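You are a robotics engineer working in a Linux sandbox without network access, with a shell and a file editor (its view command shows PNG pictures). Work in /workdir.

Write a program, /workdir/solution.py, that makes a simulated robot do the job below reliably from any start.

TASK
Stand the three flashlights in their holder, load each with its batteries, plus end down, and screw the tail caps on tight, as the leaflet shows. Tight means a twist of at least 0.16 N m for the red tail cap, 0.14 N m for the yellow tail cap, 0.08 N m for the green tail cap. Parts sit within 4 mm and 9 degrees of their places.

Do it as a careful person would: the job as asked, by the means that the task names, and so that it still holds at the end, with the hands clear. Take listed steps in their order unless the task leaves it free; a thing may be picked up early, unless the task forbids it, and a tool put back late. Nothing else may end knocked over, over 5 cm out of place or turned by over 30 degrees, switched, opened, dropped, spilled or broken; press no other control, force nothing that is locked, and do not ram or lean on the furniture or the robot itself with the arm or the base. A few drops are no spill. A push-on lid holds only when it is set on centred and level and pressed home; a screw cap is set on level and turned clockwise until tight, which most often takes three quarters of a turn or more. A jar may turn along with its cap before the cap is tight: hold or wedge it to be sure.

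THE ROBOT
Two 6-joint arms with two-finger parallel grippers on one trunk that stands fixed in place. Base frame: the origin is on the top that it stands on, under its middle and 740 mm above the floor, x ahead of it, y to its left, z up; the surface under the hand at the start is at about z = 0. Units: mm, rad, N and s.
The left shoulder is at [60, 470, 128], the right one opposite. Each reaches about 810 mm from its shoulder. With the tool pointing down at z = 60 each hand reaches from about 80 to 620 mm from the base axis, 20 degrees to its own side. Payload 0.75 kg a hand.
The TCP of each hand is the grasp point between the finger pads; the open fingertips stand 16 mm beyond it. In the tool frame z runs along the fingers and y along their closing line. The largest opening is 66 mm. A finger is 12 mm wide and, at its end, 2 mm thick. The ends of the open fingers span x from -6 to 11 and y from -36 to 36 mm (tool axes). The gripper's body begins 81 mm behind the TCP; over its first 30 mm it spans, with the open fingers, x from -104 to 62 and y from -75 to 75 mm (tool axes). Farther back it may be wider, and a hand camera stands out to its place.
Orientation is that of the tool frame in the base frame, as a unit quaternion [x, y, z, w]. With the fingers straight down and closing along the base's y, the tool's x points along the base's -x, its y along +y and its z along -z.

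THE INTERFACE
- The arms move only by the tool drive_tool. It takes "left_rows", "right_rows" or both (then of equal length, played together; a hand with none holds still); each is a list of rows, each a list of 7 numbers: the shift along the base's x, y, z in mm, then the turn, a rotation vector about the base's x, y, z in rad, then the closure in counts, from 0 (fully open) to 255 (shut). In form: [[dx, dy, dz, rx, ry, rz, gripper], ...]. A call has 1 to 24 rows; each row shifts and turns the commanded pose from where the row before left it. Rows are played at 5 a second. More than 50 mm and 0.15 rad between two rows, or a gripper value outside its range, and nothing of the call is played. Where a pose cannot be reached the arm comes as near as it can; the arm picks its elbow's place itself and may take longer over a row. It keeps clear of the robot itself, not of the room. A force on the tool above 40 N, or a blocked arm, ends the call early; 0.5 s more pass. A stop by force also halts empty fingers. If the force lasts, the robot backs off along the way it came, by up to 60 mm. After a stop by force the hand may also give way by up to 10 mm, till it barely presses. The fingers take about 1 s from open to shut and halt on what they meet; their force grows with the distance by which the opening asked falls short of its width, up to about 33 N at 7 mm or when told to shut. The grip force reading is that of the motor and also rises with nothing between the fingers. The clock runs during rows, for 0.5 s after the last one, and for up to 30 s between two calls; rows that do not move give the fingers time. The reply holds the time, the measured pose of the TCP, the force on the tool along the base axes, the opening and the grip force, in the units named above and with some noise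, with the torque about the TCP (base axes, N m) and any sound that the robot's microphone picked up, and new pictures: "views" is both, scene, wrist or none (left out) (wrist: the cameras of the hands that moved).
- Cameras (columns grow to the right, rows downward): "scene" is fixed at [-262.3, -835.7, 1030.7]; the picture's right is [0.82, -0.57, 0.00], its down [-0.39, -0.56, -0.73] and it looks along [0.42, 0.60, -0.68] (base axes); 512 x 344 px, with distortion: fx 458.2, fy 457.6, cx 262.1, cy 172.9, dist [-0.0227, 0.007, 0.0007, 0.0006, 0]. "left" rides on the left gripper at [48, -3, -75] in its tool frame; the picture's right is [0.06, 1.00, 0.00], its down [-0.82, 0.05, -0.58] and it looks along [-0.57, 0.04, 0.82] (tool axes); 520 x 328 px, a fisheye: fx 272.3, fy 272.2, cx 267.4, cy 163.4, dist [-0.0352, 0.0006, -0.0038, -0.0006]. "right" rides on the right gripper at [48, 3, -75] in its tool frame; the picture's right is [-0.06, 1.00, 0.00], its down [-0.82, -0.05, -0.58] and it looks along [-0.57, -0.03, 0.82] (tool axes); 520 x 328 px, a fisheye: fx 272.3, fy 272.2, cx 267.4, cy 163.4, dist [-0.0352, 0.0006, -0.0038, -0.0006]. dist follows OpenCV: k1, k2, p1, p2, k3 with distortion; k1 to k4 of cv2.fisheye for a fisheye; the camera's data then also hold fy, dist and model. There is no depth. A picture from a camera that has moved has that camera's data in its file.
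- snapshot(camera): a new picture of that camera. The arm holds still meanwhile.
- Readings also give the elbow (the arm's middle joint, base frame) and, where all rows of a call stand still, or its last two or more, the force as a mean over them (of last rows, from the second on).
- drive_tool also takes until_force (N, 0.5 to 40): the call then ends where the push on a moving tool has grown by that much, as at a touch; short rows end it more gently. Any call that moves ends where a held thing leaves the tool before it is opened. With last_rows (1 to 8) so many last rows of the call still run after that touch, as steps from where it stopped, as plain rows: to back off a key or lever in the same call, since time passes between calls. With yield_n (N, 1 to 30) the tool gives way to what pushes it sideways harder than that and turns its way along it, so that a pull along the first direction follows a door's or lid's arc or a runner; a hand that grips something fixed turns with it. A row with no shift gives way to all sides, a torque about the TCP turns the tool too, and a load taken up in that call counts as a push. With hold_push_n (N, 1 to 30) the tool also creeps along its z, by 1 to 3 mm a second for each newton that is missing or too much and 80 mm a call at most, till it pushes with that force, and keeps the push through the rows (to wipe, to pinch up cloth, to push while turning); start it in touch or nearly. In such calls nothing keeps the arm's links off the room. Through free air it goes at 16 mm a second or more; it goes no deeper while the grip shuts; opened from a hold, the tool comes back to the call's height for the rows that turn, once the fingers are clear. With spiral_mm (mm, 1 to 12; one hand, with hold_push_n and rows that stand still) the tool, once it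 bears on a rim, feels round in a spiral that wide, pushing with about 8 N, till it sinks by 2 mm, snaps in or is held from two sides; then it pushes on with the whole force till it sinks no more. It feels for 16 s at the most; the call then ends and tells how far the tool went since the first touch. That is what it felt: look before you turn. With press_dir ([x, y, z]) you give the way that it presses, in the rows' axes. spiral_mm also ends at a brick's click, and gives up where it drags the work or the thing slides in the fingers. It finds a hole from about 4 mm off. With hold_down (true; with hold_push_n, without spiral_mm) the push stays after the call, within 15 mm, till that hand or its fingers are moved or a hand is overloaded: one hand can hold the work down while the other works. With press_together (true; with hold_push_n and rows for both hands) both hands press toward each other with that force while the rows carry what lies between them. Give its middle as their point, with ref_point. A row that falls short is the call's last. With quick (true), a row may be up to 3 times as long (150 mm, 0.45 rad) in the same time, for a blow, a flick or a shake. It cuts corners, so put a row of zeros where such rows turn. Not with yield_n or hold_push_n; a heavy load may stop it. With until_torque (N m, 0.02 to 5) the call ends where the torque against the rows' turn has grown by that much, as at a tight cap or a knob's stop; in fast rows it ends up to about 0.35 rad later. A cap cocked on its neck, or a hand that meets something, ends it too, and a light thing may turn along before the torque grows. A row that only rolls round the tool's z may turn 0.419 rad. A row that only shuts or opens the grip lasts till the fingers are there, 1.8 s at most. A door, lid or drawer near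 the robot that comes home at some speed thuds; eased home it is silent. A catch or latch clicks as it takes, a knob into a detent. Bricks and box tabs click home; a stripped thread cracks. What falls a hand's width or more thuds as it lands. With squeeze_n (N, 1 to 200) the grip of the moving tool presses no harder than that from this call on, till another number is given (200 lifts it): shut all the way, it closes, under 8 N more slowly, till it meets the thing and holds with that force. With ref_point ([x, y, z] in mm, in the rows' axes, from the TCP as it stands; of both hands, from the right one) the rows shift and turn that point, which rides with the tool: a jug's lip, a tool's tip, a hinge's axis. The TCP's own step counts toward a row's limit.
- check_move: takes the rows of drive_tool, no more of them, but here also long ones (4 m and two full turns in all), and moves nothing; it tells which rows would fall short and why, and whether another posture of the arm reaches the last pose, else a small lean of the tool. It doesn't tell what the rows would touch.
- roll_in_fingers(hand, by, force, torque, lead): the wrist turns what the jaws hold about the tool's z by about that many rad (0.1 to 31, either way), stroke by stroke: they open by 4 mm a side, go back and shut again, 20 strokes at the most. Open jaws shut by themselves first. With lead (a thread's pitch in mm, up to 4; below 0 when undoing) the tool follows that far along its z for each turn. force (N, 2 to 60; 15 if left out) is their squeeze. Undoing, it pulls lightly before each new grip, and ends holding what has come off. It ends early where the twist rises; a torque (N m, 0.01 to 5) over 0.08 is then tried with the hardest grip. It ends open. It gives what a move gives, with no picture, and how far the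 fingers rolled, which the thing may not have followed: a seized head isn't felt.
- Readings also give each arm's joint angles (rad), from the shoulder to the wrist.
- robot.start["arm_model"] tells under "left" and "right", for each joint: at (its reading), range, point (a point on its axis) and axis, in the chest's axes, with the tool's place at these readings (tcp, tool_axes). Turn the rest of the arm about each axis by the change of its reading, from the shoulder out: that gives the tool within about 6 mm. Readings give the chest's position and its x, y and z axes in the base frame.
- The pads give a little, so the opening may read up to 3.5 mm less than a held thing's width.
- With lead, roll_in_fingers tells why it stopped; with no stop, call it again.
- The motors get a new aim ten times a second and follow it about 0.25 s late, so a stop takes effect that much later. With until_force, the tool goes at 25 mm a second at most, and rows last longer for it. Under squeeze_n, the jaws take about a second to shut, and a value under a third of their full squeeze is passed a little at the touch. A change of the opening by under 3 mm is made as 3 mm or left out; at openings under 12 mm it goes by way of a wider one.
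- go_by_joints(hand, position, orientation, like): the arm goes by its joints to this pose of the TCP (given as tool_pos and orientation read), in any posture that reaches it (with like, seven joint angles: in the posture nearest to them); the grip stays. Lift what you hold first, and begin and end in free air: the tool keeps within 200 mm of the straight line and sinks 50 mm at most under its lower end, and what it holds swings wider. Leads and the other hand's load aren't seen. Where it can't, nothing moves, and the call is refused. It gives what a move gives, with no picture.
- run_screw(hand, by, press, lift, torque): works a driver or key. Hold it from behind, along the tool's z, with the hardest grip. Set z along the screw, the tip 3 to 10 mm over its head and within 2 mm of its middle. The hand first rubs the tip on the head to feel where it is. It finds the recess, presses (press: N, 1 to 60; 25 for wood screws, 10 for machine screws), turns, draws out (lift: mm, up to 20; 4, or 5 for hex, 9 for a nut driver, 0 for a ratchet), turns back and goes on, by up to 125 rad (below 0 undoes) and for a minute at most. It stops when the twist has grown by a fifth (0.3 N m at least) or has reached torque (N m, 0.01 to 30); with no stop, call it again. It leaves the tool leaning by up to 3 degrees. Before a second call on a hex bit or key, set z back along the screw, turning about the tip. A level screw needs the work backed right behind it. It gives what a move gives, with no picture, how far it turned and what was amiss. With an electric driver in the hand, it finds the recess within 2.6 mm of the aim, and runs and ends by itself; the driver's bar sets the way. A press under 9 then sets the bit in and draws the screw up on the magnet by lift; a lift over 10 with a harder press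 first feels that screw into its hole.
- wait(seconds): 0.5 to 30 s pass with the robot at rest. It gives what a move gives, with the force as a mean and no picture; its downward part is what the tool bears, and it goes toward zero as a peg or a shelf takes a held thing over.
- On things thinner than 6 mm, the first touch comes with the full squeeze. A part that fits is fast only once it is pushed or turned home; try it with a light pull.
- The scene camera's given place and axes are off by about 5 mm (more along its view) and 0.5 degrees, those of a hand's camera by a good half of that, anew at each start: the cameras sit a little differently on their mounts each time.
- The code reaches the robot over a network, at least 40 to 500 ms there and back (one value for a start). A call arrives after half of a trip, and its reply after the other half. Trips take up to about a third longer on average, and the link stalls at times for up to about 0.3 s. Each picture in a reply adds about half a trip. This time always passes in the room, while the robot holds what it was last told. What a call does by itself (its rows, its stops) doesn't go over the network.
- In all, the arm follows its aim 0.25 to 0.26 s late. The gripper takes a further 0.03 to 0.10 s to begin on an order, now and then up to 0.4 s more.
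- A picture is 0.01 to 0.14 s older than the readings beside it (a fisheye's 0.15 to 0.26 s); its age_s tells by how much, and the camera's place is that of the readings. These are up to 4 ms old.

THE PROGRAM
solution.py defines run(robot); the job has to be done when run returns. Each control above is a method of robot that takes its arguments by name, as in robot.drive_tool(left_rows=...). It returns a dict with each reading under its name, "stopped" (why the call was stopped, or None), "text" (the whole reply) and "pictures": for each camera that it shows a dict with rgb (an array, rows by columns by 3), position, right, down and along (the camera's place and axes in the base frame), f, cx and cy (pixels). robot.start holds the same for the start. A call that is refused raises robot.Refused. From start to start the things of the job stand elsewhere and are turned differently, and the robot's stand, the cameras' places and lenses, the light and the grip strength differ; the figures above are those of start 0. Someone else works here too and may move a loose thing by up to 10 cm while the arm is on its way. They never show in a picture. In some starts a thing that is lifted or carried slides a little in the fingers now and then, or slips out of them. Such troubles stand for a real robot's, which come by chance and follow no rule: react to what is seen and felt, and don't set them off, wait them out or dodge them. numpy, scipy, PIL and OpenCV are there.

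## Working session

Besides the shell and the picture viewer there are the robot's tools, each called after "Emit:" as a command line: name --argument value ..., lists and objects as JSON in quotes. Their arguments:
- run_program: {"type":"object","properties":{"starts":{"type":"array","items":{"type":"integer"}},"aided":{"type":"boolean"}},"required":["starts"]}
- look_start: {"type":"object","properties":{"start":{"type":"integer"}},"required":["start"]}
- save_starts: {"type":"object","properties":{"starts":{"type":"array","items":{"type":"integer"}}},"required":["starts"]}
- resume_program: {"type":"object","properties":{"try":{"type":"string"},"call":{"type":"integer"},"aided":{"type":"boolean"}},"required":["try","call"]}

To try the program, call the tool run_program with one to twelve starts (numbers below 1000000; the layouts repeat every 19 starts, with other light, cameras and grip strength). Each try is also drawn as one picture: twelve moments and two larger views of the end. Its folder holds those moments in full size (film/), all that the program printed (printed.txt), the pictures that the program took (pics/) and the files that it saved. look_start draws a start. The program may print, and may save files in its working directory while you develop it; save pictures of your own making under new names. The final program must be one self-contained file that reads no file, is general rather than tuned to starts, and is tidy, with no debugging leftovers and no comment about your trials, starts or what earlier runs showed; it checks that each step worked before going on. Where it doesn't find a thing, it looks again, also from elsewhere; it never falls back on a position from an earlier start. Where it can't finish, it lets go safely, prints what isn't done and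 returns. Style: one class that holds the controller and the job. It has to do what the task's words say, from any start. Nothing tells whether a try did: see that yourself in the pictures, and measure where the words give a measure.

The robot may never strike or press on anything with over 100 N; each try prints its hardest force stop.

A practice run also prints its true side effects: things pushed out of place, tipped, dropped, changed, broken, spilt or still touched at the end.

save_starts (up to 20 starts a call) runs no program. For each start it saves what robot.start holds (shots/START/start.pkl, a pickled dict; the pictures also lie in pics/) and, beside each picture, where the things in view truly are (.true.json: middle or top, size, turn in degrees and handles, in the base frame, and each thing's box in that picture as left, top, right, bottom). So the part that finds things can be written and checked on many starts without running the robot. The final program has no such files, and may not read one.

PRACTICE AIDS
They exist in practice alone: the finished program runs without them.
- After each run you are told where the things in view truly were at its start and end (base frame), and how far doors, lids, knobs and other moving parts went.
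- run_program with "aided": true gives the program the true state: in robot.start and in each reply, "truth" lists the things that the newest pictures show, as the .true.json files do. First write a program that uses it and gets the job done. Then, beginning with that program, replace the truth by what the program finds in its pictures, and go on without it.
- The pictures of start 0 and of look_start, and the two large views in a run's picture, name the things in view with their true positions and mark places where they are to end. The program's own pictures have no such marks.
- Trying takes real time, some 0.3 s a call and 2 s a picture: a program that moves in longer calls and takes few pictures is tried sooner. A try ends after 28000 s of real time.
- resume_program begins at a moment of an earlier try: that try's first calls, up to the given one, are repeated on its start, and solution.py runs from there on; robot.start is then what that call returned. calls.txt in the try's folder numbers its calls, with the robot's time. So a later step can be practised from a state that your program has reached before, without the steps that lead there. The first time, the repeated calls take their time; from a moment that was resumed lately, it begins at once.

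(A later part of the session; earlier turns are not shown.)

```bash
cd /workdir && ls . src dev runs && cat src/a_head.py src/b_geom.py
```

```text
.:
dev
pics
runs
shots
solution.py
src
start0
v

dev:
arm.py
base.py
c1.py
c2.py
cal.pkl
dv.py
e1.py
e2.py
e3.py
e4.py
e5.py
e6.py
e7.py
f1.py
f2.py
f3.py
f4.py
head.py
j1.py
lay.py
plot.py
sheet.py
vis.py

runs:
002_start1
003_start0
004_start0
005_start0
006_start0
007_start10
007_start5
007_start8
008_start5
009_start10
010_start12
010_start3
011_start12
011_start3

src:
a_head.py
b_geom.py
c_arm.py
d_vis.py
"""Stands three flashlights in their holder, loads their cells and screws their tail caps on.

The hand cameras do the sensing. Outline models of the parts are fitted to the pictures, and one
Kalman filter keeps the poses of all parts together with the errors of the arms and camera mounts.
Lengths are in mm, angles in rad; a pose is a 4 x 4 matrix. Each loose part has its origin at the
end that goes in first, and its z axis points up once it is in place.
"""
from types import SimpleNamespace as Bag

import cv2
import numpy as np
from scipy import ndimage
from scipy.sparse.csgraph import dijkstra
from scipy.spatial.transform import Rotation

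HANDS = ("left", "right")
OTHER_HAND = {"left": "right", "right": "left"}
SIDE = {"left": 1, "right": -1}
UP = np.array([0.0, 0, 1])

RED, YELLOW, GREEN, BLUE, BLACK, SLATE, PALE, OTHER = range(8)
KITS = [
    Bag(name="red", colour=RED, socket=-85.5, flat=26, height=168, tube=22.2, thread=20.45, bore=17.7,
        cap=24.5, twist=0.16, cell="D", cells=2, cell_radius=16.4, cell_length=61, band=15.3),
    Bag(name="yellow", colour=YELLOW, socket=5.0, flat=22, height=196, tube=18.5, thread=16.6, bore=13.75,
        cap=20.5, twist=0.14, cell="C", cells=3, cell_radius=12.8, cell_length=50, band=12.7),
    Bag(name="green", colour=GREEN, socket=88.5, flat=15, height=147, tube=12.6, thread=10.5, bore=7.95,
        cap=15.0, twist=0.08, cell="AA", cells=2, cell_radius=7.0, cell_length=50, band=12.3)]
PLATE_TOP, SOCKET_TOP, SOCKET_Y = 9.7, 28.0, 4.0
CAP_HEIGHT, THREAD_LENGTH, REST_LIFT = 24.0, 10.0, 5.2

SHOULDER = {"left": np.array([60.0, 470, 128]), "right": np.array([60.0, -470, 128])}
UPPER_ARM, FOREARM, HAND = np.array([59.55, 0, 300]), 300.0, 199.7
TOOL_AXES = np.array([[0, 0, 1.0], [0, 1, 0], [-1, 0, 0]])
Q_LOW = np.array([-2.9, -1.72, 0.34, -2.93, 0.16, -2.95])
Q_HIGH = np.array([2.9, 1.16, 2.98, 2.93, 2.13, 2.95])
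Q_WEIGHT = np.array([450, 400, 300, 170, 200, 90.0])
FULL_OPENING = 66.0
FINGER = np.array([[-28.8, 7.7, -60], [-1.0, 0, 15.8], [9.1, 0.26, 16.5], [19.7, 27.0, -40]])
POLE = np.array([[*p, 26] for p in np.linspace([20, 0, 50], [-160, 0, 600], 20)] + [[10, 0, 45, 62]])
MAP_LOW, MAP_STEP, MAP_SHAPE = np.array([-200.0, -800, 0]), 10.0, (100, 160, 40)


class Mishap(Exception):
    """A step did not work out; the text tells what was found."""


# ---------------------------------------------------------------- rigid motions

def frame(R=np.eye(3), p=(0, 0, 0)):
    T = np.eye(4)
    T[:3, :3], T[:3, 3] = R, p
    return T


def shift(x, y, z):
    return frame(p=(x, y, z))


def inverse(T):
    return frame(T[:3, :3].T, -T[:3, :3].T @ T[:3, 3])


def apply(T, points):
    return points @ T[:3, :3].T + T[:3, 3]


def nudge(d):
    """The rigid motion of a shift d[:3] and a rotation vector d[3:]."""
    return frame(cv2.Rodrigues(np.array(d[3:], float))[0], d[:3])


def rotation_vector(R):
    return Rotation.from_matrix(R).as_rotvec()


def adjoint(T):
    """Carries a small motion (shift, turn) from the frame T into its parent frame."""
    R = T[:3, :3]
    return np.block([[R, np.cross(T[:3, 3], R.T).T], [np.zeros((3, 3)), R]])


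def turn(axis, angle):
    """Rotation matrices about x (0), y (1) or z (2), for one angle or many."""
    angle = np.asarray(angle, float)
    R = np.zeros(angle.shape + (3, 3))
    i, j = (axis + 1) % 3, (axis + 2) % 3
    R[..., axis, axis] = 1
    R[..., i, i] = R[..., j, j] = np.cos(angle)
    R[..., j, i], R[..., i, j] = np.sin(angle), -np.sin(angle)
    return R


def spin(angle):
    return frame(turn(2, angle))


def circle(count):
    return np.arange(count) * 2 * np.pi / count


def unit(v):
    return v / (np.linalg.norm(v, axis=-1, keepdims=True) + 1e-12)


def ramp(x, low, high):
    return np.clip((x - low) / (high - low), 0, 1)
```

```bash
cd /workdir && cat src/c_arm.py
```

```text
# ---------------------------------------------------------------- arms and free space

def chain(hand, q):
    """Elbow, wrist, tool point, and the axes of base, forearm and tool, for one or many postures."""
    q = np.asarray(q, float)
    base = turn(2, q[..., 0])
    elbow = SHOULDER[hand] + base @ turn(1, q[..., 1]) @ UPPER_ARM
    forearm = base @ turn(1, q[..., 1] + q[..., 2] - np.pi / 2) @ turn(0, q[..., 3])
    wrist = elbow + FOREARM * forearm[..., 0]
    tool = forearm @ turn(1, q[..., 4]) @ turn(0, q[..., 5]) @ TOOL_AXES
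    return Bag(elbow=elbow, wrist=wrist, tcp=wrist + HAND * tool[..., 2], base=base, forearm=forearm, tool=tool)


def forward(hand, q):
    links = chain(hand, q)
    return frame(links.tool, links.tcp)


def backward(hand, T, slack=0.0):
    """The elbow-up posture that puts the tool at T, or None."""
    w = T[:3, 3] - HAND * T[:3, 2] - SHOULDER[hand]
    out, far, upper = np.hypot(w[0], w[1]), np.linalg.norm(w), np.linalg.norm(UPPER_ARM)
    if not 60 < far < upper + FOREARM:
        return None
    lean = np.arctan2(out, w[2]) - np.arccos((upper**2 + far**2 - FOREARM**2) / (2 * upper * far))
    pitch = np.arctan2(upper * np.cos(lean) - w[2], out - upper * np.sin(lean))
    swing, lift = np.arctan2(w[1], w[0]), lean - np.arctan2(UPPER_ARM[0], UPPER_ARM[2])
    M = (turn(2, swing) @ turn(1, pitch)).T @ T[:3, :3] @ TOOL_AXES.T
    q = np.array([swing, lift, pitch - lift + np.pi / 2, np.arctan2(M[1, 0], -M[2, 0]),
                  np.arccos(np.clip(M[0, 0], -1, 1)), np.arctan2(M[0, 1], M[0, 2])])
    return q if np.all(q > Q_LOW - slack) and np.all(q < Q_HIGH + slack) else None


def joint_motions(hand, q):
    """The small motion (shift, turn) in the base frame that each joint gives the tool, as columns."""
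    links = chain(hand, q)
    axes = np.array([UP, links.base[:, 1], links.base[:, 1], links.forearm[:, 0], links.forearm[:, 1], links.tool[:, 2]])
    points = np.array([SHOULDER[hand], SHOULDER[hand], links.elbow, links.wrist, links.wrist, links.wrist])
    return np.vstack([np.cross(points, axes).T, axes.T])


def aim(heading, tilt=0.0, roll=0.0):
    """Tool axes with the fingers leaning by tilt toward heading; at roll 0 the camera is behind them."""
    return turn(2, heading) @ turn(1, np.pi / 2 - tilt) @ turn(0, roll) @ TOOL_AXES


def viewpoint(point, distance, heading, tilt, roll=0.0):
    """The tool pose whose camera sees a point at this distance, just beyond the fingertips."""
    R = aim(heading, tilt, roll)
    return frame(R, point - R @ (np.array([48, 0, -75]) + distance * np.array([-0.29, 0, 0.957])))


def hand_balls(opening):
    """Balls (x, y, z, radius) in the tool frame that cover the gripper."""
    finger = [(0, 14, 2), (8, 14, 2), (-2, 4, 4.5), (8, 4, 4.5), (-5, -12, 8), (10, -12, 8), (-11, -30, 11),
              (2, -30, 11), (16, -30, 11), (-19, -52, 14), (2, -52, 14), (24, -52, 14), (-14, -72, 13), (19, -72, 13)]
    balls = [(x, side * (opening / 2 + 0.85 * r), z, r) for x, z, r in finger for side in (-1, 1)]
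    balls += [(x, y, -95, 17) for x in (-14, 14) for y in (-60, -30, 0, 30, 60)]
    return np.array(balls + [(45, -14, -96, 19), (45, 14, -96, 19), (46, 0, -77, 12), (-80, 0, -104, 31),
                             (-45, 0, -120, 24), (0, 0, -130, 38), (0, 0, -165, 35), (0, 0, -200, 37)], float)


def load_balls(thing, pose):
    """Balls that cover a part which has this pose in the tool frame."""
    r, length = thing.radius, thing.length
    balls = [(0, 0, z, min(r, length / 2)) for z in np.linspace(min(r, length / 2), max(length - r, length / 2), 6)]
    balls += [((r - 5) * np.cos(a), (r - 5) * np.sin(a), z, 5) for a in circle(6) for z in (5, length - 5)]
    balls = np.array(balls)
    return np.column_stack([apply(pose, balls[:, :3]), balls[:, 3]])


def arm_balls(hand, q, on_tool):
    """Middles (postures, balls, 3) and radii of the balls of a hand and its arm."""
    links = chain(hand, np.atleast_2d(q))
    t = np.linspace(0, 1, 8, endpoint=False)[:, None]
    fore = links.elbow[:, None] + t * (links.wrist - links.elbow)[:, None]
    upper = links.elbow[:, None] + t[1:6] * (SHOULDER[hand] - links.elbow)[:, None]
    tool = links.tcp[:, None] + on_tool[:, :3] @ links.tool.transpose(0, 2, 1)
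    return np.concatenate([tool, fore, upper], 1), np.concatenate([on_tool[:, 3], [36] * 8, [48] * 5])


def gaps(P, world):
    """The distance of points from the nearest thing of the world."""
    cell = np.moveaxis((P - MAP_LOW) / MAP_STEP, -1, 0)
    gap = ndimage.map_coordinates(world.field, cell, order=1, mode="nearest")
    gap = np.minimum(gap + np.maximum(cell[2] - MAP_SHAPE[2] + 1, 0) * MAP_STEP, P[..., 2] - world.floor)
    for T, half in world.blocks:
        local = np.abs(apply(inverse(T), P))
        d = (local if len(half) == 3 else np.stack([np.hypot(local[..., 0], local[..., 1]), local[..., 2]], -1)) - half
        gap = np.minimum(gap, np.linalg.norm(np.maximum(d, 0), axis=-1) + np.minimum(d.max(-1), 0))
    B = world.balls[:, :3]
    squares = (P**2).sum(-1)[..., None] - 2 * P @ B.T + (B**2).sum(1)
    return np.minimum(gap, (np.sqrt(np.maximum(squares, 0)) - world.balls[:, 3]).min(-1))


def clearance(hand, q, on_tool, world):
    """For each posture and each ball of the arm, its gap to the world and to the arm's own column."""
    P, radius = arm_balls(hand, q, on_tool)
    gap, count = gaps(P, world), len(on_tool)
    column = np.clip(P[:, :count], SHOULDER[hand] * [1, 1, 0], SHOULDER[hand] + 60 * UP)
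    gap[:, :count] = np.minimum(gap[:, :count], np.linalg.norm(P[:, :count] - column, axis=-1) - 75)
    return gap - radius


def find_path(hand, start, goal, on_tool, world, rng, upright=None):
    """Postures from start to goal that keep clear of the world, or None.

    Where upright is given, that direction of the tool frame keeps pointing about upward.
    """
    ends = np.array([start, goal])
    end_gap = clearance(hand, ends, on_tool, world)

    def fine(q, margin):
        away = np.linalg.norm((q[:, None] - ends) * Q_WEIGHT, axis=2)
        needed = np.minimum(margin, (end_gap - 1.5 + 0.15 * away[..., None]).min(1))
        good = (clearance(hand, q, on_tool, world) >= needed).all(1)
        return good if upright is None else good & (chain(hand, q).tool[:, 2] @ upright > 0.8)

    def free(a, b, margin):
        return fine(np.linspace(a, b, 2 + int(np.linalg.norm((b - a) * Q_WEIGHT) / 14)), margin).all()

    for margin, count, spread in ((36, 160, 0.8), (26, 260, 1.0), (17, 400, 1.3), (10, 500, 1.3)):
        if free(start, goal, margin):
            return ends
        t = np.clip(rng.uniform(-0.25, 1.25, (3 * count, 1)), 0, 1)
        noise = rng.normal(size=(3 * count, 6)) * [0.25, 0.3, 0.3, 0.1, 0.15, 0.4] - [0, 0.2, 0, 0, 0, 0]
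        noise *= spread * rng.uniform(0.1, 1.3, (3 * count, 1))
        noise[:, 4] -= (noise[:, 1] + noise[:, 2]) * rng.uniform(0.3 if upright is None else 0.8, 1, 3 * count)
        nodes = np.clip(start + t * (goal - start) + noise, Q_LOW, Q_HIGH)
        nodes = np.vstack([ends, nodes[fine(nodes, margin)][:count]])
        cost = np.linalg.norm((nodes[:, None] - nodes) * Q_WEIGHT, axis=2)
        cost, checked = cost + cost**2 / 1500 + 30, set()
        for _ in range(250):
            before = dijkstra(cost, indices=0, return_predecessors=True)[1]
            route = [1]
            while route[-1] > 0:
                route.append(before[route[-1]])
            if route[-1] < 0:
                break
            for a, b in zip(route, route[1:]):
                if (a, b) not in checked and not free(nodes[a], nodes[b], margin):
                    cost[a, b] = cost[b, a] = 0
                    break
                checked.add((a, b))
            else:
                path, rest = [start], list(nodes[route[-2::-1]])
                while rest:
                    k = next(k for k in range(len(rest) - 1, -1, -1) if k == 0 or free(path[-1], rest[k], margin))
                    path, rest = path + [rest[k]], rest[k + 1:]
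    return None


def pace(hand, corners, step):
    """Postures along a path, one for each row, at most step mm apart and slower at its corners."""
    rows = []
    for a, b in zip(corners, corners[1:]):
        fine = np.linspace(a, b, 60)
        links = chain(hand, fine)
        turned = np.linalg.norm(np.diff(links.tool, axis=0), axis=(1, 2)) / np.sqrt(2)
        moved = np.maximum(np.linalg.norm(np.diff(links.tcp, axis=0), axis=1), np.abs(b - a).max() / 59 * 200)
        way = np.concatenate([[0], np.cumsum(np.maximum(moved / step, turned / (step * 0.003)) + 1e-9)])
        count = int(np.ceil(way[-1])) + 2
        speed = np.minimum(np.minimum(np.arange(count) + 1, count - np.arange(count)) / 3, 1)
        t = np.interp(np.cumsum(speed) / speed.sum() * way[-1], way, np.linspace(0, 1, 60))
        rows += list(a + t[:, None] * (b - a))
    return rows
```

```bash
cd /workdir && cat src/d_vis.py
```

```text
# ---------------------------------------------------------------- pictures

def project(lens, P):
    """Pixels of points in the frame of a fisheye camera."""
    r, k = np.hypot(P[..., 0], P[..., 1]) + 1e-9, lens.dist
    t = np.minimum(np.arctan2(r, P[..., 2]), 1.4)
    s = t * (1 + t**2 * (k[0] + t**2 * (k[1] + t**2 * (k[2] + t**2 * k[3])))) / r
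    return P[..., :2] * s[..., None] * lens.f + lens.c


def unproject(lens, uv):
    """Unit rays of pixels."""
    xy, k = (uv - lens.c) / lens.f, lens.dist
    t = d = np.linalg.norm(xy, axis=-1) + 1e-9
    for _ in range(6):
        t = np.minimum(d / (1 + t**2 * (k[0] + t**2 * (k[1] + t**2 * (k[2] + t**2 * k[3])))), 1.5)
    return np.concatenate([xy * (np.sin(t) / d)[..., None], np.cos(t)[..., None]], -1)


def read_picture(picture):
    """A picture with its lens, its given pose and a likeness map for each material and for the table."""
    rgb = cv2.GaussianBlur(picture["rgb"].astype(np.float32), (0, 0), 0.6)
    r, g, b = np.moveaxis((rgb + 5) / (rgb + 5).sum(2, keepdims=True), 2, 0)
    value, tint = rgb.max(2), np.hypot(r - 0.34, b - 0.325)
    like = np.stack([
        ramp(g, 0.305, 0.265) * ramp(r, 0.39, 0.46),
        ramp(b, 0.185, 0.135) * ramp(g, 0.27, 0.31) * ramp(r - g, -0.03, 0.02),
        ramp(g - r, 0.0, 0.06) * ramp(g - b, 0.03, 0.08),
        ramp(b - r, 0.06, 0.15) * ramp(b - g, 0.03, 0.08),
        np.maximum(ramp(value, 85, 50) * ramp(tint, 0.16, 0.09), ramp(value, 50, 30)),
        ramp(value, 170, 130) * ramp(tint, 0.085, 0.05),
        ramp(value, 60, 110) * ramp(tint, 0.10, 0.06)], 0).astype(np.float32)
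    wood = ramp(r - b, 0.09, 0.13) * ramp(r - g, 0.03, 0.06) * ramp(g, 0.28, 0.30) * ramp(b, 0.13, 0.16)
    lens = Bag(f=np.array([picture["f"], picture["fy"]]), c=np.array([picture["cx"], picture["cy"]]),
               dist=np.array(picture["dist"], float))
    axes = np.column_stack([picture["right"], picture["down"], picture["along"]])
    pose = frame(Rotation.from_matrix(axes).as_matrix(), picture["position"])
    return Bag(rgb=rgb, like=like, wood=wood.astype(np.float32), lens=lens, pose=pose)


def clear_of_fingers(view, mount, opening):
    """The pixels that show the room: 1 there, 0 on the fingers and outside the lens's circle."""
    rows, columns = view.wood.shape
    hidden = np.ones((rows, columns), np.uint8)
    cv2.circle(hidden, tuple(int(c) for c in view.lens.c), int(0.96 * view.lens.f[0]), 0, -1)
    hidden[[0, -1]] = hidden[:, [0, -1]] = 1
    a, b, c, d = FINGER + [0, opening / 2, 0]
    corners = [a + [0, 90, -40], a + [0, 0, -40], a, b, c, c + 0.8 * (d - c), d + [4, 0, 0], d + [4, 90, 0]]
    line = np.vstack([np.linspace(p, q, 8) for p, q in zip(corners, corners[1:] + corners[:1])])
    for side in (-1, 1):
        cv2.fillPoly(hidden, [project(view.lens, apply(inverse(mount), line * [1, side, 1])).astype(np.int32)], 1)
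    return 1 - cv2.dilate(hidden, np.ones((5, 5), np.uint8)).astype(np.float32)


def sample(image, uv):
    flat = uv.reshape(-1, 2).astype(np.float32)
    pad = 256 - len(flat) % 256
    grid = np.concatenate([flat, np.zeros((pad, 2), np.float32)]).reshape(-1, 256, 2)
    out = cv2.remap(image, grid, None, cv2.INTER_LINEAR, borderMode=cv2.BORDER_CONSTANT)
    return out.reshape(-1, *image.shape[2:])[:len(flat)].reshape(uv.shape[:-1] + image.shape[2:])


# ---------------------------------------------------------------- models of the parts

def walls(low, high):
    """Outward planes (normal, offset) between two rings of corners."""
    n = unit(np.cross(np.roll(low, -1, 0) - low, high - low))
    return np.column_stack([n, (n * low).sum(1)])


def solid(material, sides, z0, z1, size0, size1=None, centre=(0, 0), bore=None, trust=1.0):
    """An upright prism or cone (sides 0: round); a size is the distance from its middle to a side."""
    centre, size1 = np.array(centre, float), size0 if size1 is None else size1

    def ring(size, z):
        count = sides or 40
        a = circle(count) + np.pi / count
        xy = centre + np.array(size) / np.cos(np.pi / count) * np.column_stack([np.cos(a), np.sin(a)])
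        return np.column_stack([xy, np.full(count, z)])

    def lines(a, b, count):
        t = (np.arange(count)[:, None, None] + 0.5) / count
        return (a + t * (b - a)).reshape(-1, 3), np.tile(b - a, (count, 1))

    rings = [ring(size0, z0), ring(size1, z1)] + ([ring(bore[0], z0), ring(bore[1], z1)] if bore else [])
    edges = [lines(r, np.roll(r, -1, 0), {0: 1, 4: 20, 6: 7}[sides]) for r in rings]
    if sides == 6:
        edges.append(lines(rings[0], rings[1], 4))
    return Bag(material=material, sides=sides, z=(z0, z1), size=(size0, size1), centre=centre, trust=trust,
               planes=np.vstack([walls(rings[0], rings[1]), [0, 0, -1, -z0], [0, 0, 1, z1]]),
               bore=walls(rings[2], rings[3]) if bore else None,
               points=np.vstack([e[0] for e in edges]), tangents=np.vstack([e[1] for e in edges]))


def make_things():
    """The holder, and for each kit its flashlight, cells and cap."""
    def thing(name, kind, kit, colour, radius, length, anchor, parts):
        return Bag(name=name, kind=kind, kit=kit, colour=colour, radius=radius, length=length, parts=parts,
                   anchor=np.array(anchor, float), pose=None, last_place=None, hand=None, placed=False, misses=0)

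    parts = [solid(SLATE, 4, 2.3, PLATE_TOP, (130, 50))]
    for k in KITS:
        bore, at = k.flat + 0.85, (k.socket, SOCKET_Y)
        parts += [solid(k.colour, 6, PLATE_TOP, SOCKET_TOP - 1.7, bore + 4, centre=at, bore=(bore, bore)),
                  solid(k.colour, 6, SOCKET_TOP - 1.7, SOCKET_TOP, bore + 4, centre=at, bore=(bore, bore + 1.5))]
    things = [thing("holder", "holder", None, YELLOW, 140, SOCKET_TOP, (KITS[1].socket, SOCKET_Y, 22), parts)]
    for k in KITS:
        neck, lip = k.height - THREAD_LENGTH, k.height - 1.4
        things.append(thing(f"{k.name} flashlight", "light", k, k.colour, k.flat * 1.1, k.height, (0, 0, k.height * 0.55), [
            solid(BLACK, 6, 0, 21.5, k.flat), solid(k.colour, 0, 21.5, 41, k.flat - 0.6, k.tube),
            solid(k.colour, 0, 41, neck, k.tube), solid(PALE, 0, neck, lip, k.thread),
            solid(PALE, 0, lip, k.height, k.thread, k.thread - 0.2, bore=(k.bore, k.bore + 1.3)),
            solid(BLACK, 0, lip - 1, lip + 0.02, k.bore)]))
        things.append(thing(f"{k.name} tail cap", "cap", k, k.colour, k.cap, CAP_HEIGHT, (0, 0, CAP_HEIGHT / 2), [
            solid(k.colour, 0, 0, CAP_HEIGHT - 2, k.cap), solid(k.colour, 0, CAP_HEIGHT - 2, CAP_HEIGHT, k.cap, k.cap - 1.4)]))
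        r, end = k.cell_radius, k.cell_length
        for n in range(k.cells):
            things.append(thing(f"{k.cell} cell {n + 1}", "cell", k, BLUE, r, end, (0, 0, (k.band + end) / 2), [
                solid(PALE, 0, 1.6, k.band, r), solid(BLUE, 0, k.band, k.band + 4, r),
                solid(BLUE, 0, k.band + 4, end - 5, r, trust=0.2), solid(BLUE, 0, end - 5, end - 0.1, r),
                solid(PALE, 0, end - 0.1, end, r - 0.8)]))
    for index, one in enumerate(things):
        one.index = index
        one.slot = slice(36 + 6 * index, 42 + 6 * index)
    return things


def middle(thing, pose):
    return apply(pose, UP * thing.length / 2)


def stances(thing, fallen):
    """The poses in which a thing may rest on the table; after a fall there are more of them."""
    if thing.kind == "holder":
        return [spin(a) for a in circle(60)]
    standing = [spin(a) for a in circle(24)[:4 if thing.kind == "light" else 1]]
    height = thing.kit.flat if thing.kind == "light" else thing.radius
    slope = np.arctan((thing.kit.flat - thing.kit.tube) / thing.length) if thing.kind == "light" else 0
    lying = [spin(a) @ frame(turn(1, np.pi / 2 + slope), UP * height) for a in circle(48 if thing.kind == "light" else 24)]
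    if not fallen:
        return lying if thing.kind == "cell" else standing
    return standing + lying + [frame(turn(0, np.pi), UP * thing.length)]


# ---------------------------------------------------------------- fitting models to pictures

def span(planes, eye, rays):
    """Where rays from eye enter and leave a convex body."""
    slope = rays @ planes[:, :3].T
    t = (planes[:, 3] - planes[:, :3] @ eye) / np.where(np.abs(slope) < 1e-9, 1e-9, slope)
    return np.where(slope < 0, t, -1e9).max(1), np.where(slope >= 0, t, 1e9).min(1)


def cast(bodies, rays):
    """Depth, material and body number along camera rays; a body is a thing and its pose in the camera."""
    depth, material, owner = np.full(len(rays), 1e9), np.full(len(rays), OTHER), np.full(len(rays), -1)
    for number, (thing, T) in enumerate(bodies):
        centre = middle(thing, T)
        near = np.flatnonzero(centre @ centre - (rays @ centre)**2 < thing.radius**2 + thing.length**2 / 4 + 60)
        eye, local = inverse(T)[:3, 3], rays[near] @ T[:3, :3]
        for part in thing.parts if len(near) else []:
            enter, leave = span(part.planes, eye, local)
            if part.bore is not None:
                a, b = span(part.bore, eye, local)
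                enter = np.where((a <= enter) & (enter < b), b, enter)
            hit = (enter < leave) & (enter > 0) & (enter < depth[near])
            depth[near[hit]], material[near[hit]], owner[near[hit]] = enter[hit], part.material, number
    return depth, material, owner


def edge_points(parts, eye):
    """Points, tangents and trust of all edges of a body, and of its round parts' outlines seen from eye."""
    edges = [(p.points, p.tangents, np.ones(len(p.points))) for p in parts]
    for p in parts:
        length = p.z[1] - p.z[0]
        if p.sides == 0 and length > 3:
            d, slope = eye[:2] - p.centre, (p.size[1] - p.size[0]) / length
            half = np.arccos(np.clip((p.size[0] + slope * (eye[2] - p.z[0])) / np.hypot(*d), -1, 1))
            count = 4 if length < 9 else 10 if length < 32 else 26
            t = (np.arange(count)[:, None] + 0.5) / count
            for a in np.arctan2(d[1], d[0]) + np.array([half, -half]):
                low, high = (np.array([*(p.centre + s * np.array([np.cos(a), np.sin(a)])), z]) for s, z in zip(p.size, p.z))
                edges.append((low + t * (high - low), np.tile(high - low, (count, 1)), np.full(count, p.trust)))
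    return [np.concatenate(column) for column in zip(*edges)]


def image_normals(lens, T, points, tangents):
    uv = project(lens, apply(T, points))
    return uv, unit(project(lens, apply(T, points + 0.01 * tangents)) - uv)[:, ::-1] * [1, -1]


def contour(view, thing, T, others=()):
    """The visible edges of a thing that part two materials, with normals from the inner to the outer."""
    points, tangents, trust = edge_points(thing.parts, inverse(T)[:3, 3])
    uv, normal = image_normals(view.lens, T, points, tangents)
    inside = sample(view.clear, uv) > 0.99
    points, trust, uv, normal = points[inside], trust[inside], uv[inside], normal[inside]
    far = np.linalg.norm(apply(T, points), axis=1)
    rays = unproject(view.lens, uv + np.array([-2.0, -0.5, 0.5, 2.0])[:, None, None] * normal).reshape(-1, 3)
    depth, material, owner = (a.reshape(4, -1) for a in cast([(thing, T), *others], rays))
    swap = np.where((owner[1] == 0) & (owner[2] == 0), material[1] > material[2], owner[2] == 0)
    inner, outer = np.where(swap, material[2], material[1]), np.where(swap, material[1], material[2])
    good = ((inner != outer) & (material[0] == material[1]) & (material[2] == material[3])
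            & (depth[1:3].min(0) > far - 4 - far / 25) & (owner[1:3] == 0).any(0)
            & ((owner[1:3] <= 0) | (depth[1:3] > far - 1)).all(0)
            & ~((np.minimum(inner, outer) == BLACK) & (np.maximum(inner, outer) == SLATE)))
    return Bag(points=points[good], uv=uv[good], normal=np.where(swap[:, None], -normal, normal)[good],
               inner=inner[good], outer=outer[good], trust=trust[good], share=inside.mean())


def likeness(view, materials, uv):
    """How well the picture at uv (first axis: one row for each material given) shows those materials."""
    out = np.zeros(uv.shape[:-1], np.float32)
    for m in np.unique(materials):
        if m != OTHER:
            out[materials == m] = sample(view.like[m], uv[materials == m])
    return out


def match(view, edge, shifts):
    """How well a contour lies on the picture at each of these shifts, from 0 to 1."""
    some = slice(None, None, max(1, len(edge.uv) // 90))
    uv, n, inner = edge.uv[some, None] + shifts, edge.normal[some, None], edge.inner[some]
    weight = np.where(inner <= BLUE, 1.0, 0.4)
    return weight @ (likeness(view, inner, uv - 2 * n) - likeness(view, inner, uv + 2 * n)) / weight.sum()


def shift_grid(reach):
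    axis = np.arange(-(reach // 2), reach // 2 + 1) * 2.0
    return np.stack(np.meshgrid(axis, axis), -1).reshape(-1, 2)


def find_edges(view, edge, reach):
    """For each contour point, the offset along its normal to the edge in the picture, and its quality."""
    s = np.arange(-reach - 3, reach + 3.1, 0.5)
    uv = edge.uv[:, None] + s[:, None] * edge.normal[:, None]
    along = edge.normal[:, None, ::-1] * [1, -1]
    rgb = (sample(view.rgb, uv) + sample(view.rgb, uv + along) + sample(view.rgb, uv - along)) / 3
    inner, outer = likeness(view, edge.inner, uv), likeness(view, edge.outer, uv)
    mid, clear = np.arange(5, len(s) - 5), sample(view.clear, uv) > 0.99
    fits = inner[:, mid - 4] * (1 - 0.85 * inner[:, mid + 4]) * clear[:, mid - 4] * clear[:, mid + 4]
    fits *= np.where(edge.outer[:, None] == OTHER, 1, 0.4 + 0.6 * outer[:, mid + 4])
    slope = np.zeros(uv.shape[:2])
    slope[:, 1:-1] = np.linalg.norm(rgb[:, 2:] - rgb[:, :-2], axis=2)
    peak = (slope[:, mid] >= slope[:, mid - 1]) & (slope[:, mid] > slope[:, mid + 1])
    quality = peak * fits * ramp(slope[:, mid], 2, 14)
    best = np.argmax(quality * (slope[:, mid] + 1e-6)**0.3 * (1 - 0.4 * (s[mid] / (reach + 0.5))**2), 1)
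    rows, k = np.arange(len(best)), mid[best]
    a, b, c = slope[rows, k - 1], slope[rows, k], slope[rows, k + 1]
    return s[k] + np.clip(0.25 * (a - c) / np.minimum(a - 2 * b + c, -1e-6), -0.5, 0.5), quality[rows, best]


def pixel_motions(lens, T, points):
    """How the pixels of a body's points move with a small motion of the body: (points, 2, 6)."""
    P = apply(T, points)
    by_shift = np.stack([(project(lens, P + 0.01 * axis) - project(lens, P)) / 0.01 for axis in T[:3, :3].T], -1)
    return np.concatenate([by_shift, np.cross(points[:, None], by_shift)], -1)


def fit(view, outline, T, spread):
    """Fits a body to a picture, from its expected pose T in the camera and that pose's covariance.

    outline gives the body's contour at a pose. The result holds the small motion to the pose found,
    what the picture alone tells of it (info, pull) and the share of the contour that it bears out.
    """
    edge, d = outline(T), np.zeros(6)
    if len(edge.uv) < 20:
        return None
    J = pixel_motions(view.lens, T, edge.points)
    whole = J.mean(0)
    doubt = whole @ spread @ whole.T + np.eye(2)
    if np.trace(doubt) > 6:
        shifts = shift_grid(min(3.2 * np.sqrt(np.linalg.eigvalsh(doubt)[1]), 50))
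        score = match(view, edge, shifts) - 0.015 * ((shifts @ np.linalg.inv(doubt)) * shifts).sum(1)
        d = spread @ whole.T @ np.linalg.solve(doubt, shifts[np.argmax(score)])
    warp = np.sqrt(np.einsum("nij,jk,nik->n", J - whole, spread, J - whole).max())
    prior = np.linalg.inv(spread)
    for reach in (12, 9, 6, 4, 3, 2)[0 if warp > 4 else 2 if warp > 1.5 else 3:]:
        now = T @ nudge(d)
        edge = outline(now)
        if len(edge.uv) < 20:
            return None
        offset, quality = find_edges(view, edge, reach)
        J = np.einsum("ni,nij->nj", edge.normal, pixel_motions(view.lens, now, edge.points))
        target, left = J @ d + offset, offset
        for scale in reach / np.array([1.5, 2.5, 3, 3, 3]):
            weight = edge.trust * quality * (quality > 0.1) / (1 + (left / scale)**2)**2 * min(1, 50 / len(offset)) / 0.4**2
            info, pull = J.T @ (weight[:, None] * J), J.T @ (weight * target)
            d = np.linalg.solve(info + prior, pull)
            left = target - J @ d
    counts = edge.trust * np.where(edge.inner == PALE, 0.3, 1)
    borne = (quality > 0.15) & (np.abs(left) < 1.0)
    return Bag(motion=d, pose=T @ nudge(d), info=info, pull=pull, edge=edge, borne=borne,
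               support=counts @ borne / counts.sum(), count=borne.sum(), surprise=d @ prior @ d)


def finger_contour(view, T):
    """The edges of the fully open fingers, for the tool's pose T in the camera."""
    a, b, c, d = FINGER + [0, FULL_OPENING / 2, 0]
    points, tangents = [], []
    for p, q, t in ((a, b, np.linspace(0.1, 0.97, 24)), (b, c, np.linspace(0.2, 0.8, 8)), (c, d, np.linspace(0.04, 0.7, 16))):
        for side in (-1, 1):
            points.append((p + t[:, None] * (q - p)) * [1, side, 1])
            tangents.append(np.tile((q - p) * [side, 1, side], (len(t), 1)))
    points = np.vstack(points)
    uv, normal = image_normals(view.lens, T, points, np.vstack(tangents))
    return Bag(points=points, uv=uv, normal=normal, inner=np.full(len(uv), BLACK),
               outer=np.full(len(uv), OTHER), trust=np.ones(len(uv)))


def spread_on_table(thing, pose, place, heading, height=0.4, lean=0.004):
    """The covariance, in its own frame, of the pose of a thing that rests on something level."""
    to_body = adjoint(inverse(pose) @ shift(*middle(thing, pose)[:2], pose[2, 3]))
    return to_body @ np.diag(np.array([place, place, height, lean, lean, heading])**2) @ to_body.T


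def colour_share(view, thing, T, others):
    """The mean likeness of the pixels that a thing's coloured faces should fill."""
    uv = project(view.lens, apply(T, np.vstack([p.points for p in thing.parts])))
    low, high = uv.min(0), uv.max(0)
    uv = np.stack(np.meshgrid(*np.linspace(low, high, 26).T), -1).reshape(-1, 2)
    uv = uv[sample(view.clear, uv) > 0.99]
    _, material, owner = cast([(thing, T), *others], unproject(view.lens, uv))
    mine = (owner == 0) & (material <= BLUE)
    return likeness(view, material[mine], uv[mine]).mean() if mine.sum() > 5 else 0.0


def detect(view, camera, thing, others, fallen=False, near=None):
    """Poses (score, pose in the base frame) where a picture shows such a thing; others are known bodies."""
    mask = (view.like[thing.colour] > 0.5) & (view.clear > 0.99)
    pixels = np.argwhere(mask)[:, ::-1].astype(float)
    _, material, _ = cast(others, unproject(view.lens, pixels))
    mask[mask] = material != thing.colour
    mask = cv2.morphologyEx(mask.astype(np.uint8), cv2.MORPH_CLOSE, np.ones((3, 3), np.uint8))
    count, _, stats, centres = cv2.connectedComponentsWithStats(mask)
    found, poses = [], stances(thing, fallen)

    def under(pixel, pose):
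        """The pose moved over the table so that the thing's anchor is seen at that pixel."""
        ray, anchor = camera[:3, :3] @ unproject(view.lens, pixel), apply(pose, thing.anchor)
        return shift(*(camera[:3, 3] + ray * (anchor[2] - camera[2, 3]) / min(ray[2], -0.05) - anchor)) @ pose

    for blob in range(1, count):
        anchor = apply(under(centres[blob], poses[0]), thing.anchor)
        scale = view.lens.f[0] / np.linalg.norm(anchor - camera[:3, 3])
        area = 900 if thing.kind == "holder" else 2 * thing.radius * thing.length * (0.5 if thing.kind == "light" else 0.75)
        if (not 0.25 < stats[blob, 4] / (area * scale**2) < 5 or stats[blob, 4] < 25 or scale < 0.38
                or near is not None and np.linalg.norm(anchor[:2] - near[:2]) > 190):
            continue
        shifts, tries = shift_grid(min(4 + 0.3 * stats[blob, 2:4].max(), 30)), []
        for pose in poses:
            edge = contour(view, thing, inverse(camera) @ under(centres[blob], pose))
            if len(edge.uv) >= 20:
                score = match(view, edge, shifts)
                tries.append((score.max(), under(centres[blob] + shifts[np.argmax(score)], pose)))
        for score, pose in sorted(tries, key=lambda t: -t[0])[:2]:
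            result = score > 0.25 and fit(view, lambda T: contour(view, thing, T, others), inverse(camera) @ pose,
                                          spread_on_table(thing, pose, 2 / scale, 0.15, 4, 0.025))
            if result and result.edge.share > 0.7:
                score = result.support * ramp(colour_share(view, thing, result.pose, others), 0.2, 0.8)
                if score > 0.55:
                    found.append((score + 0.05 * min(scale, 1), camera @ result.pose))
    return found
```

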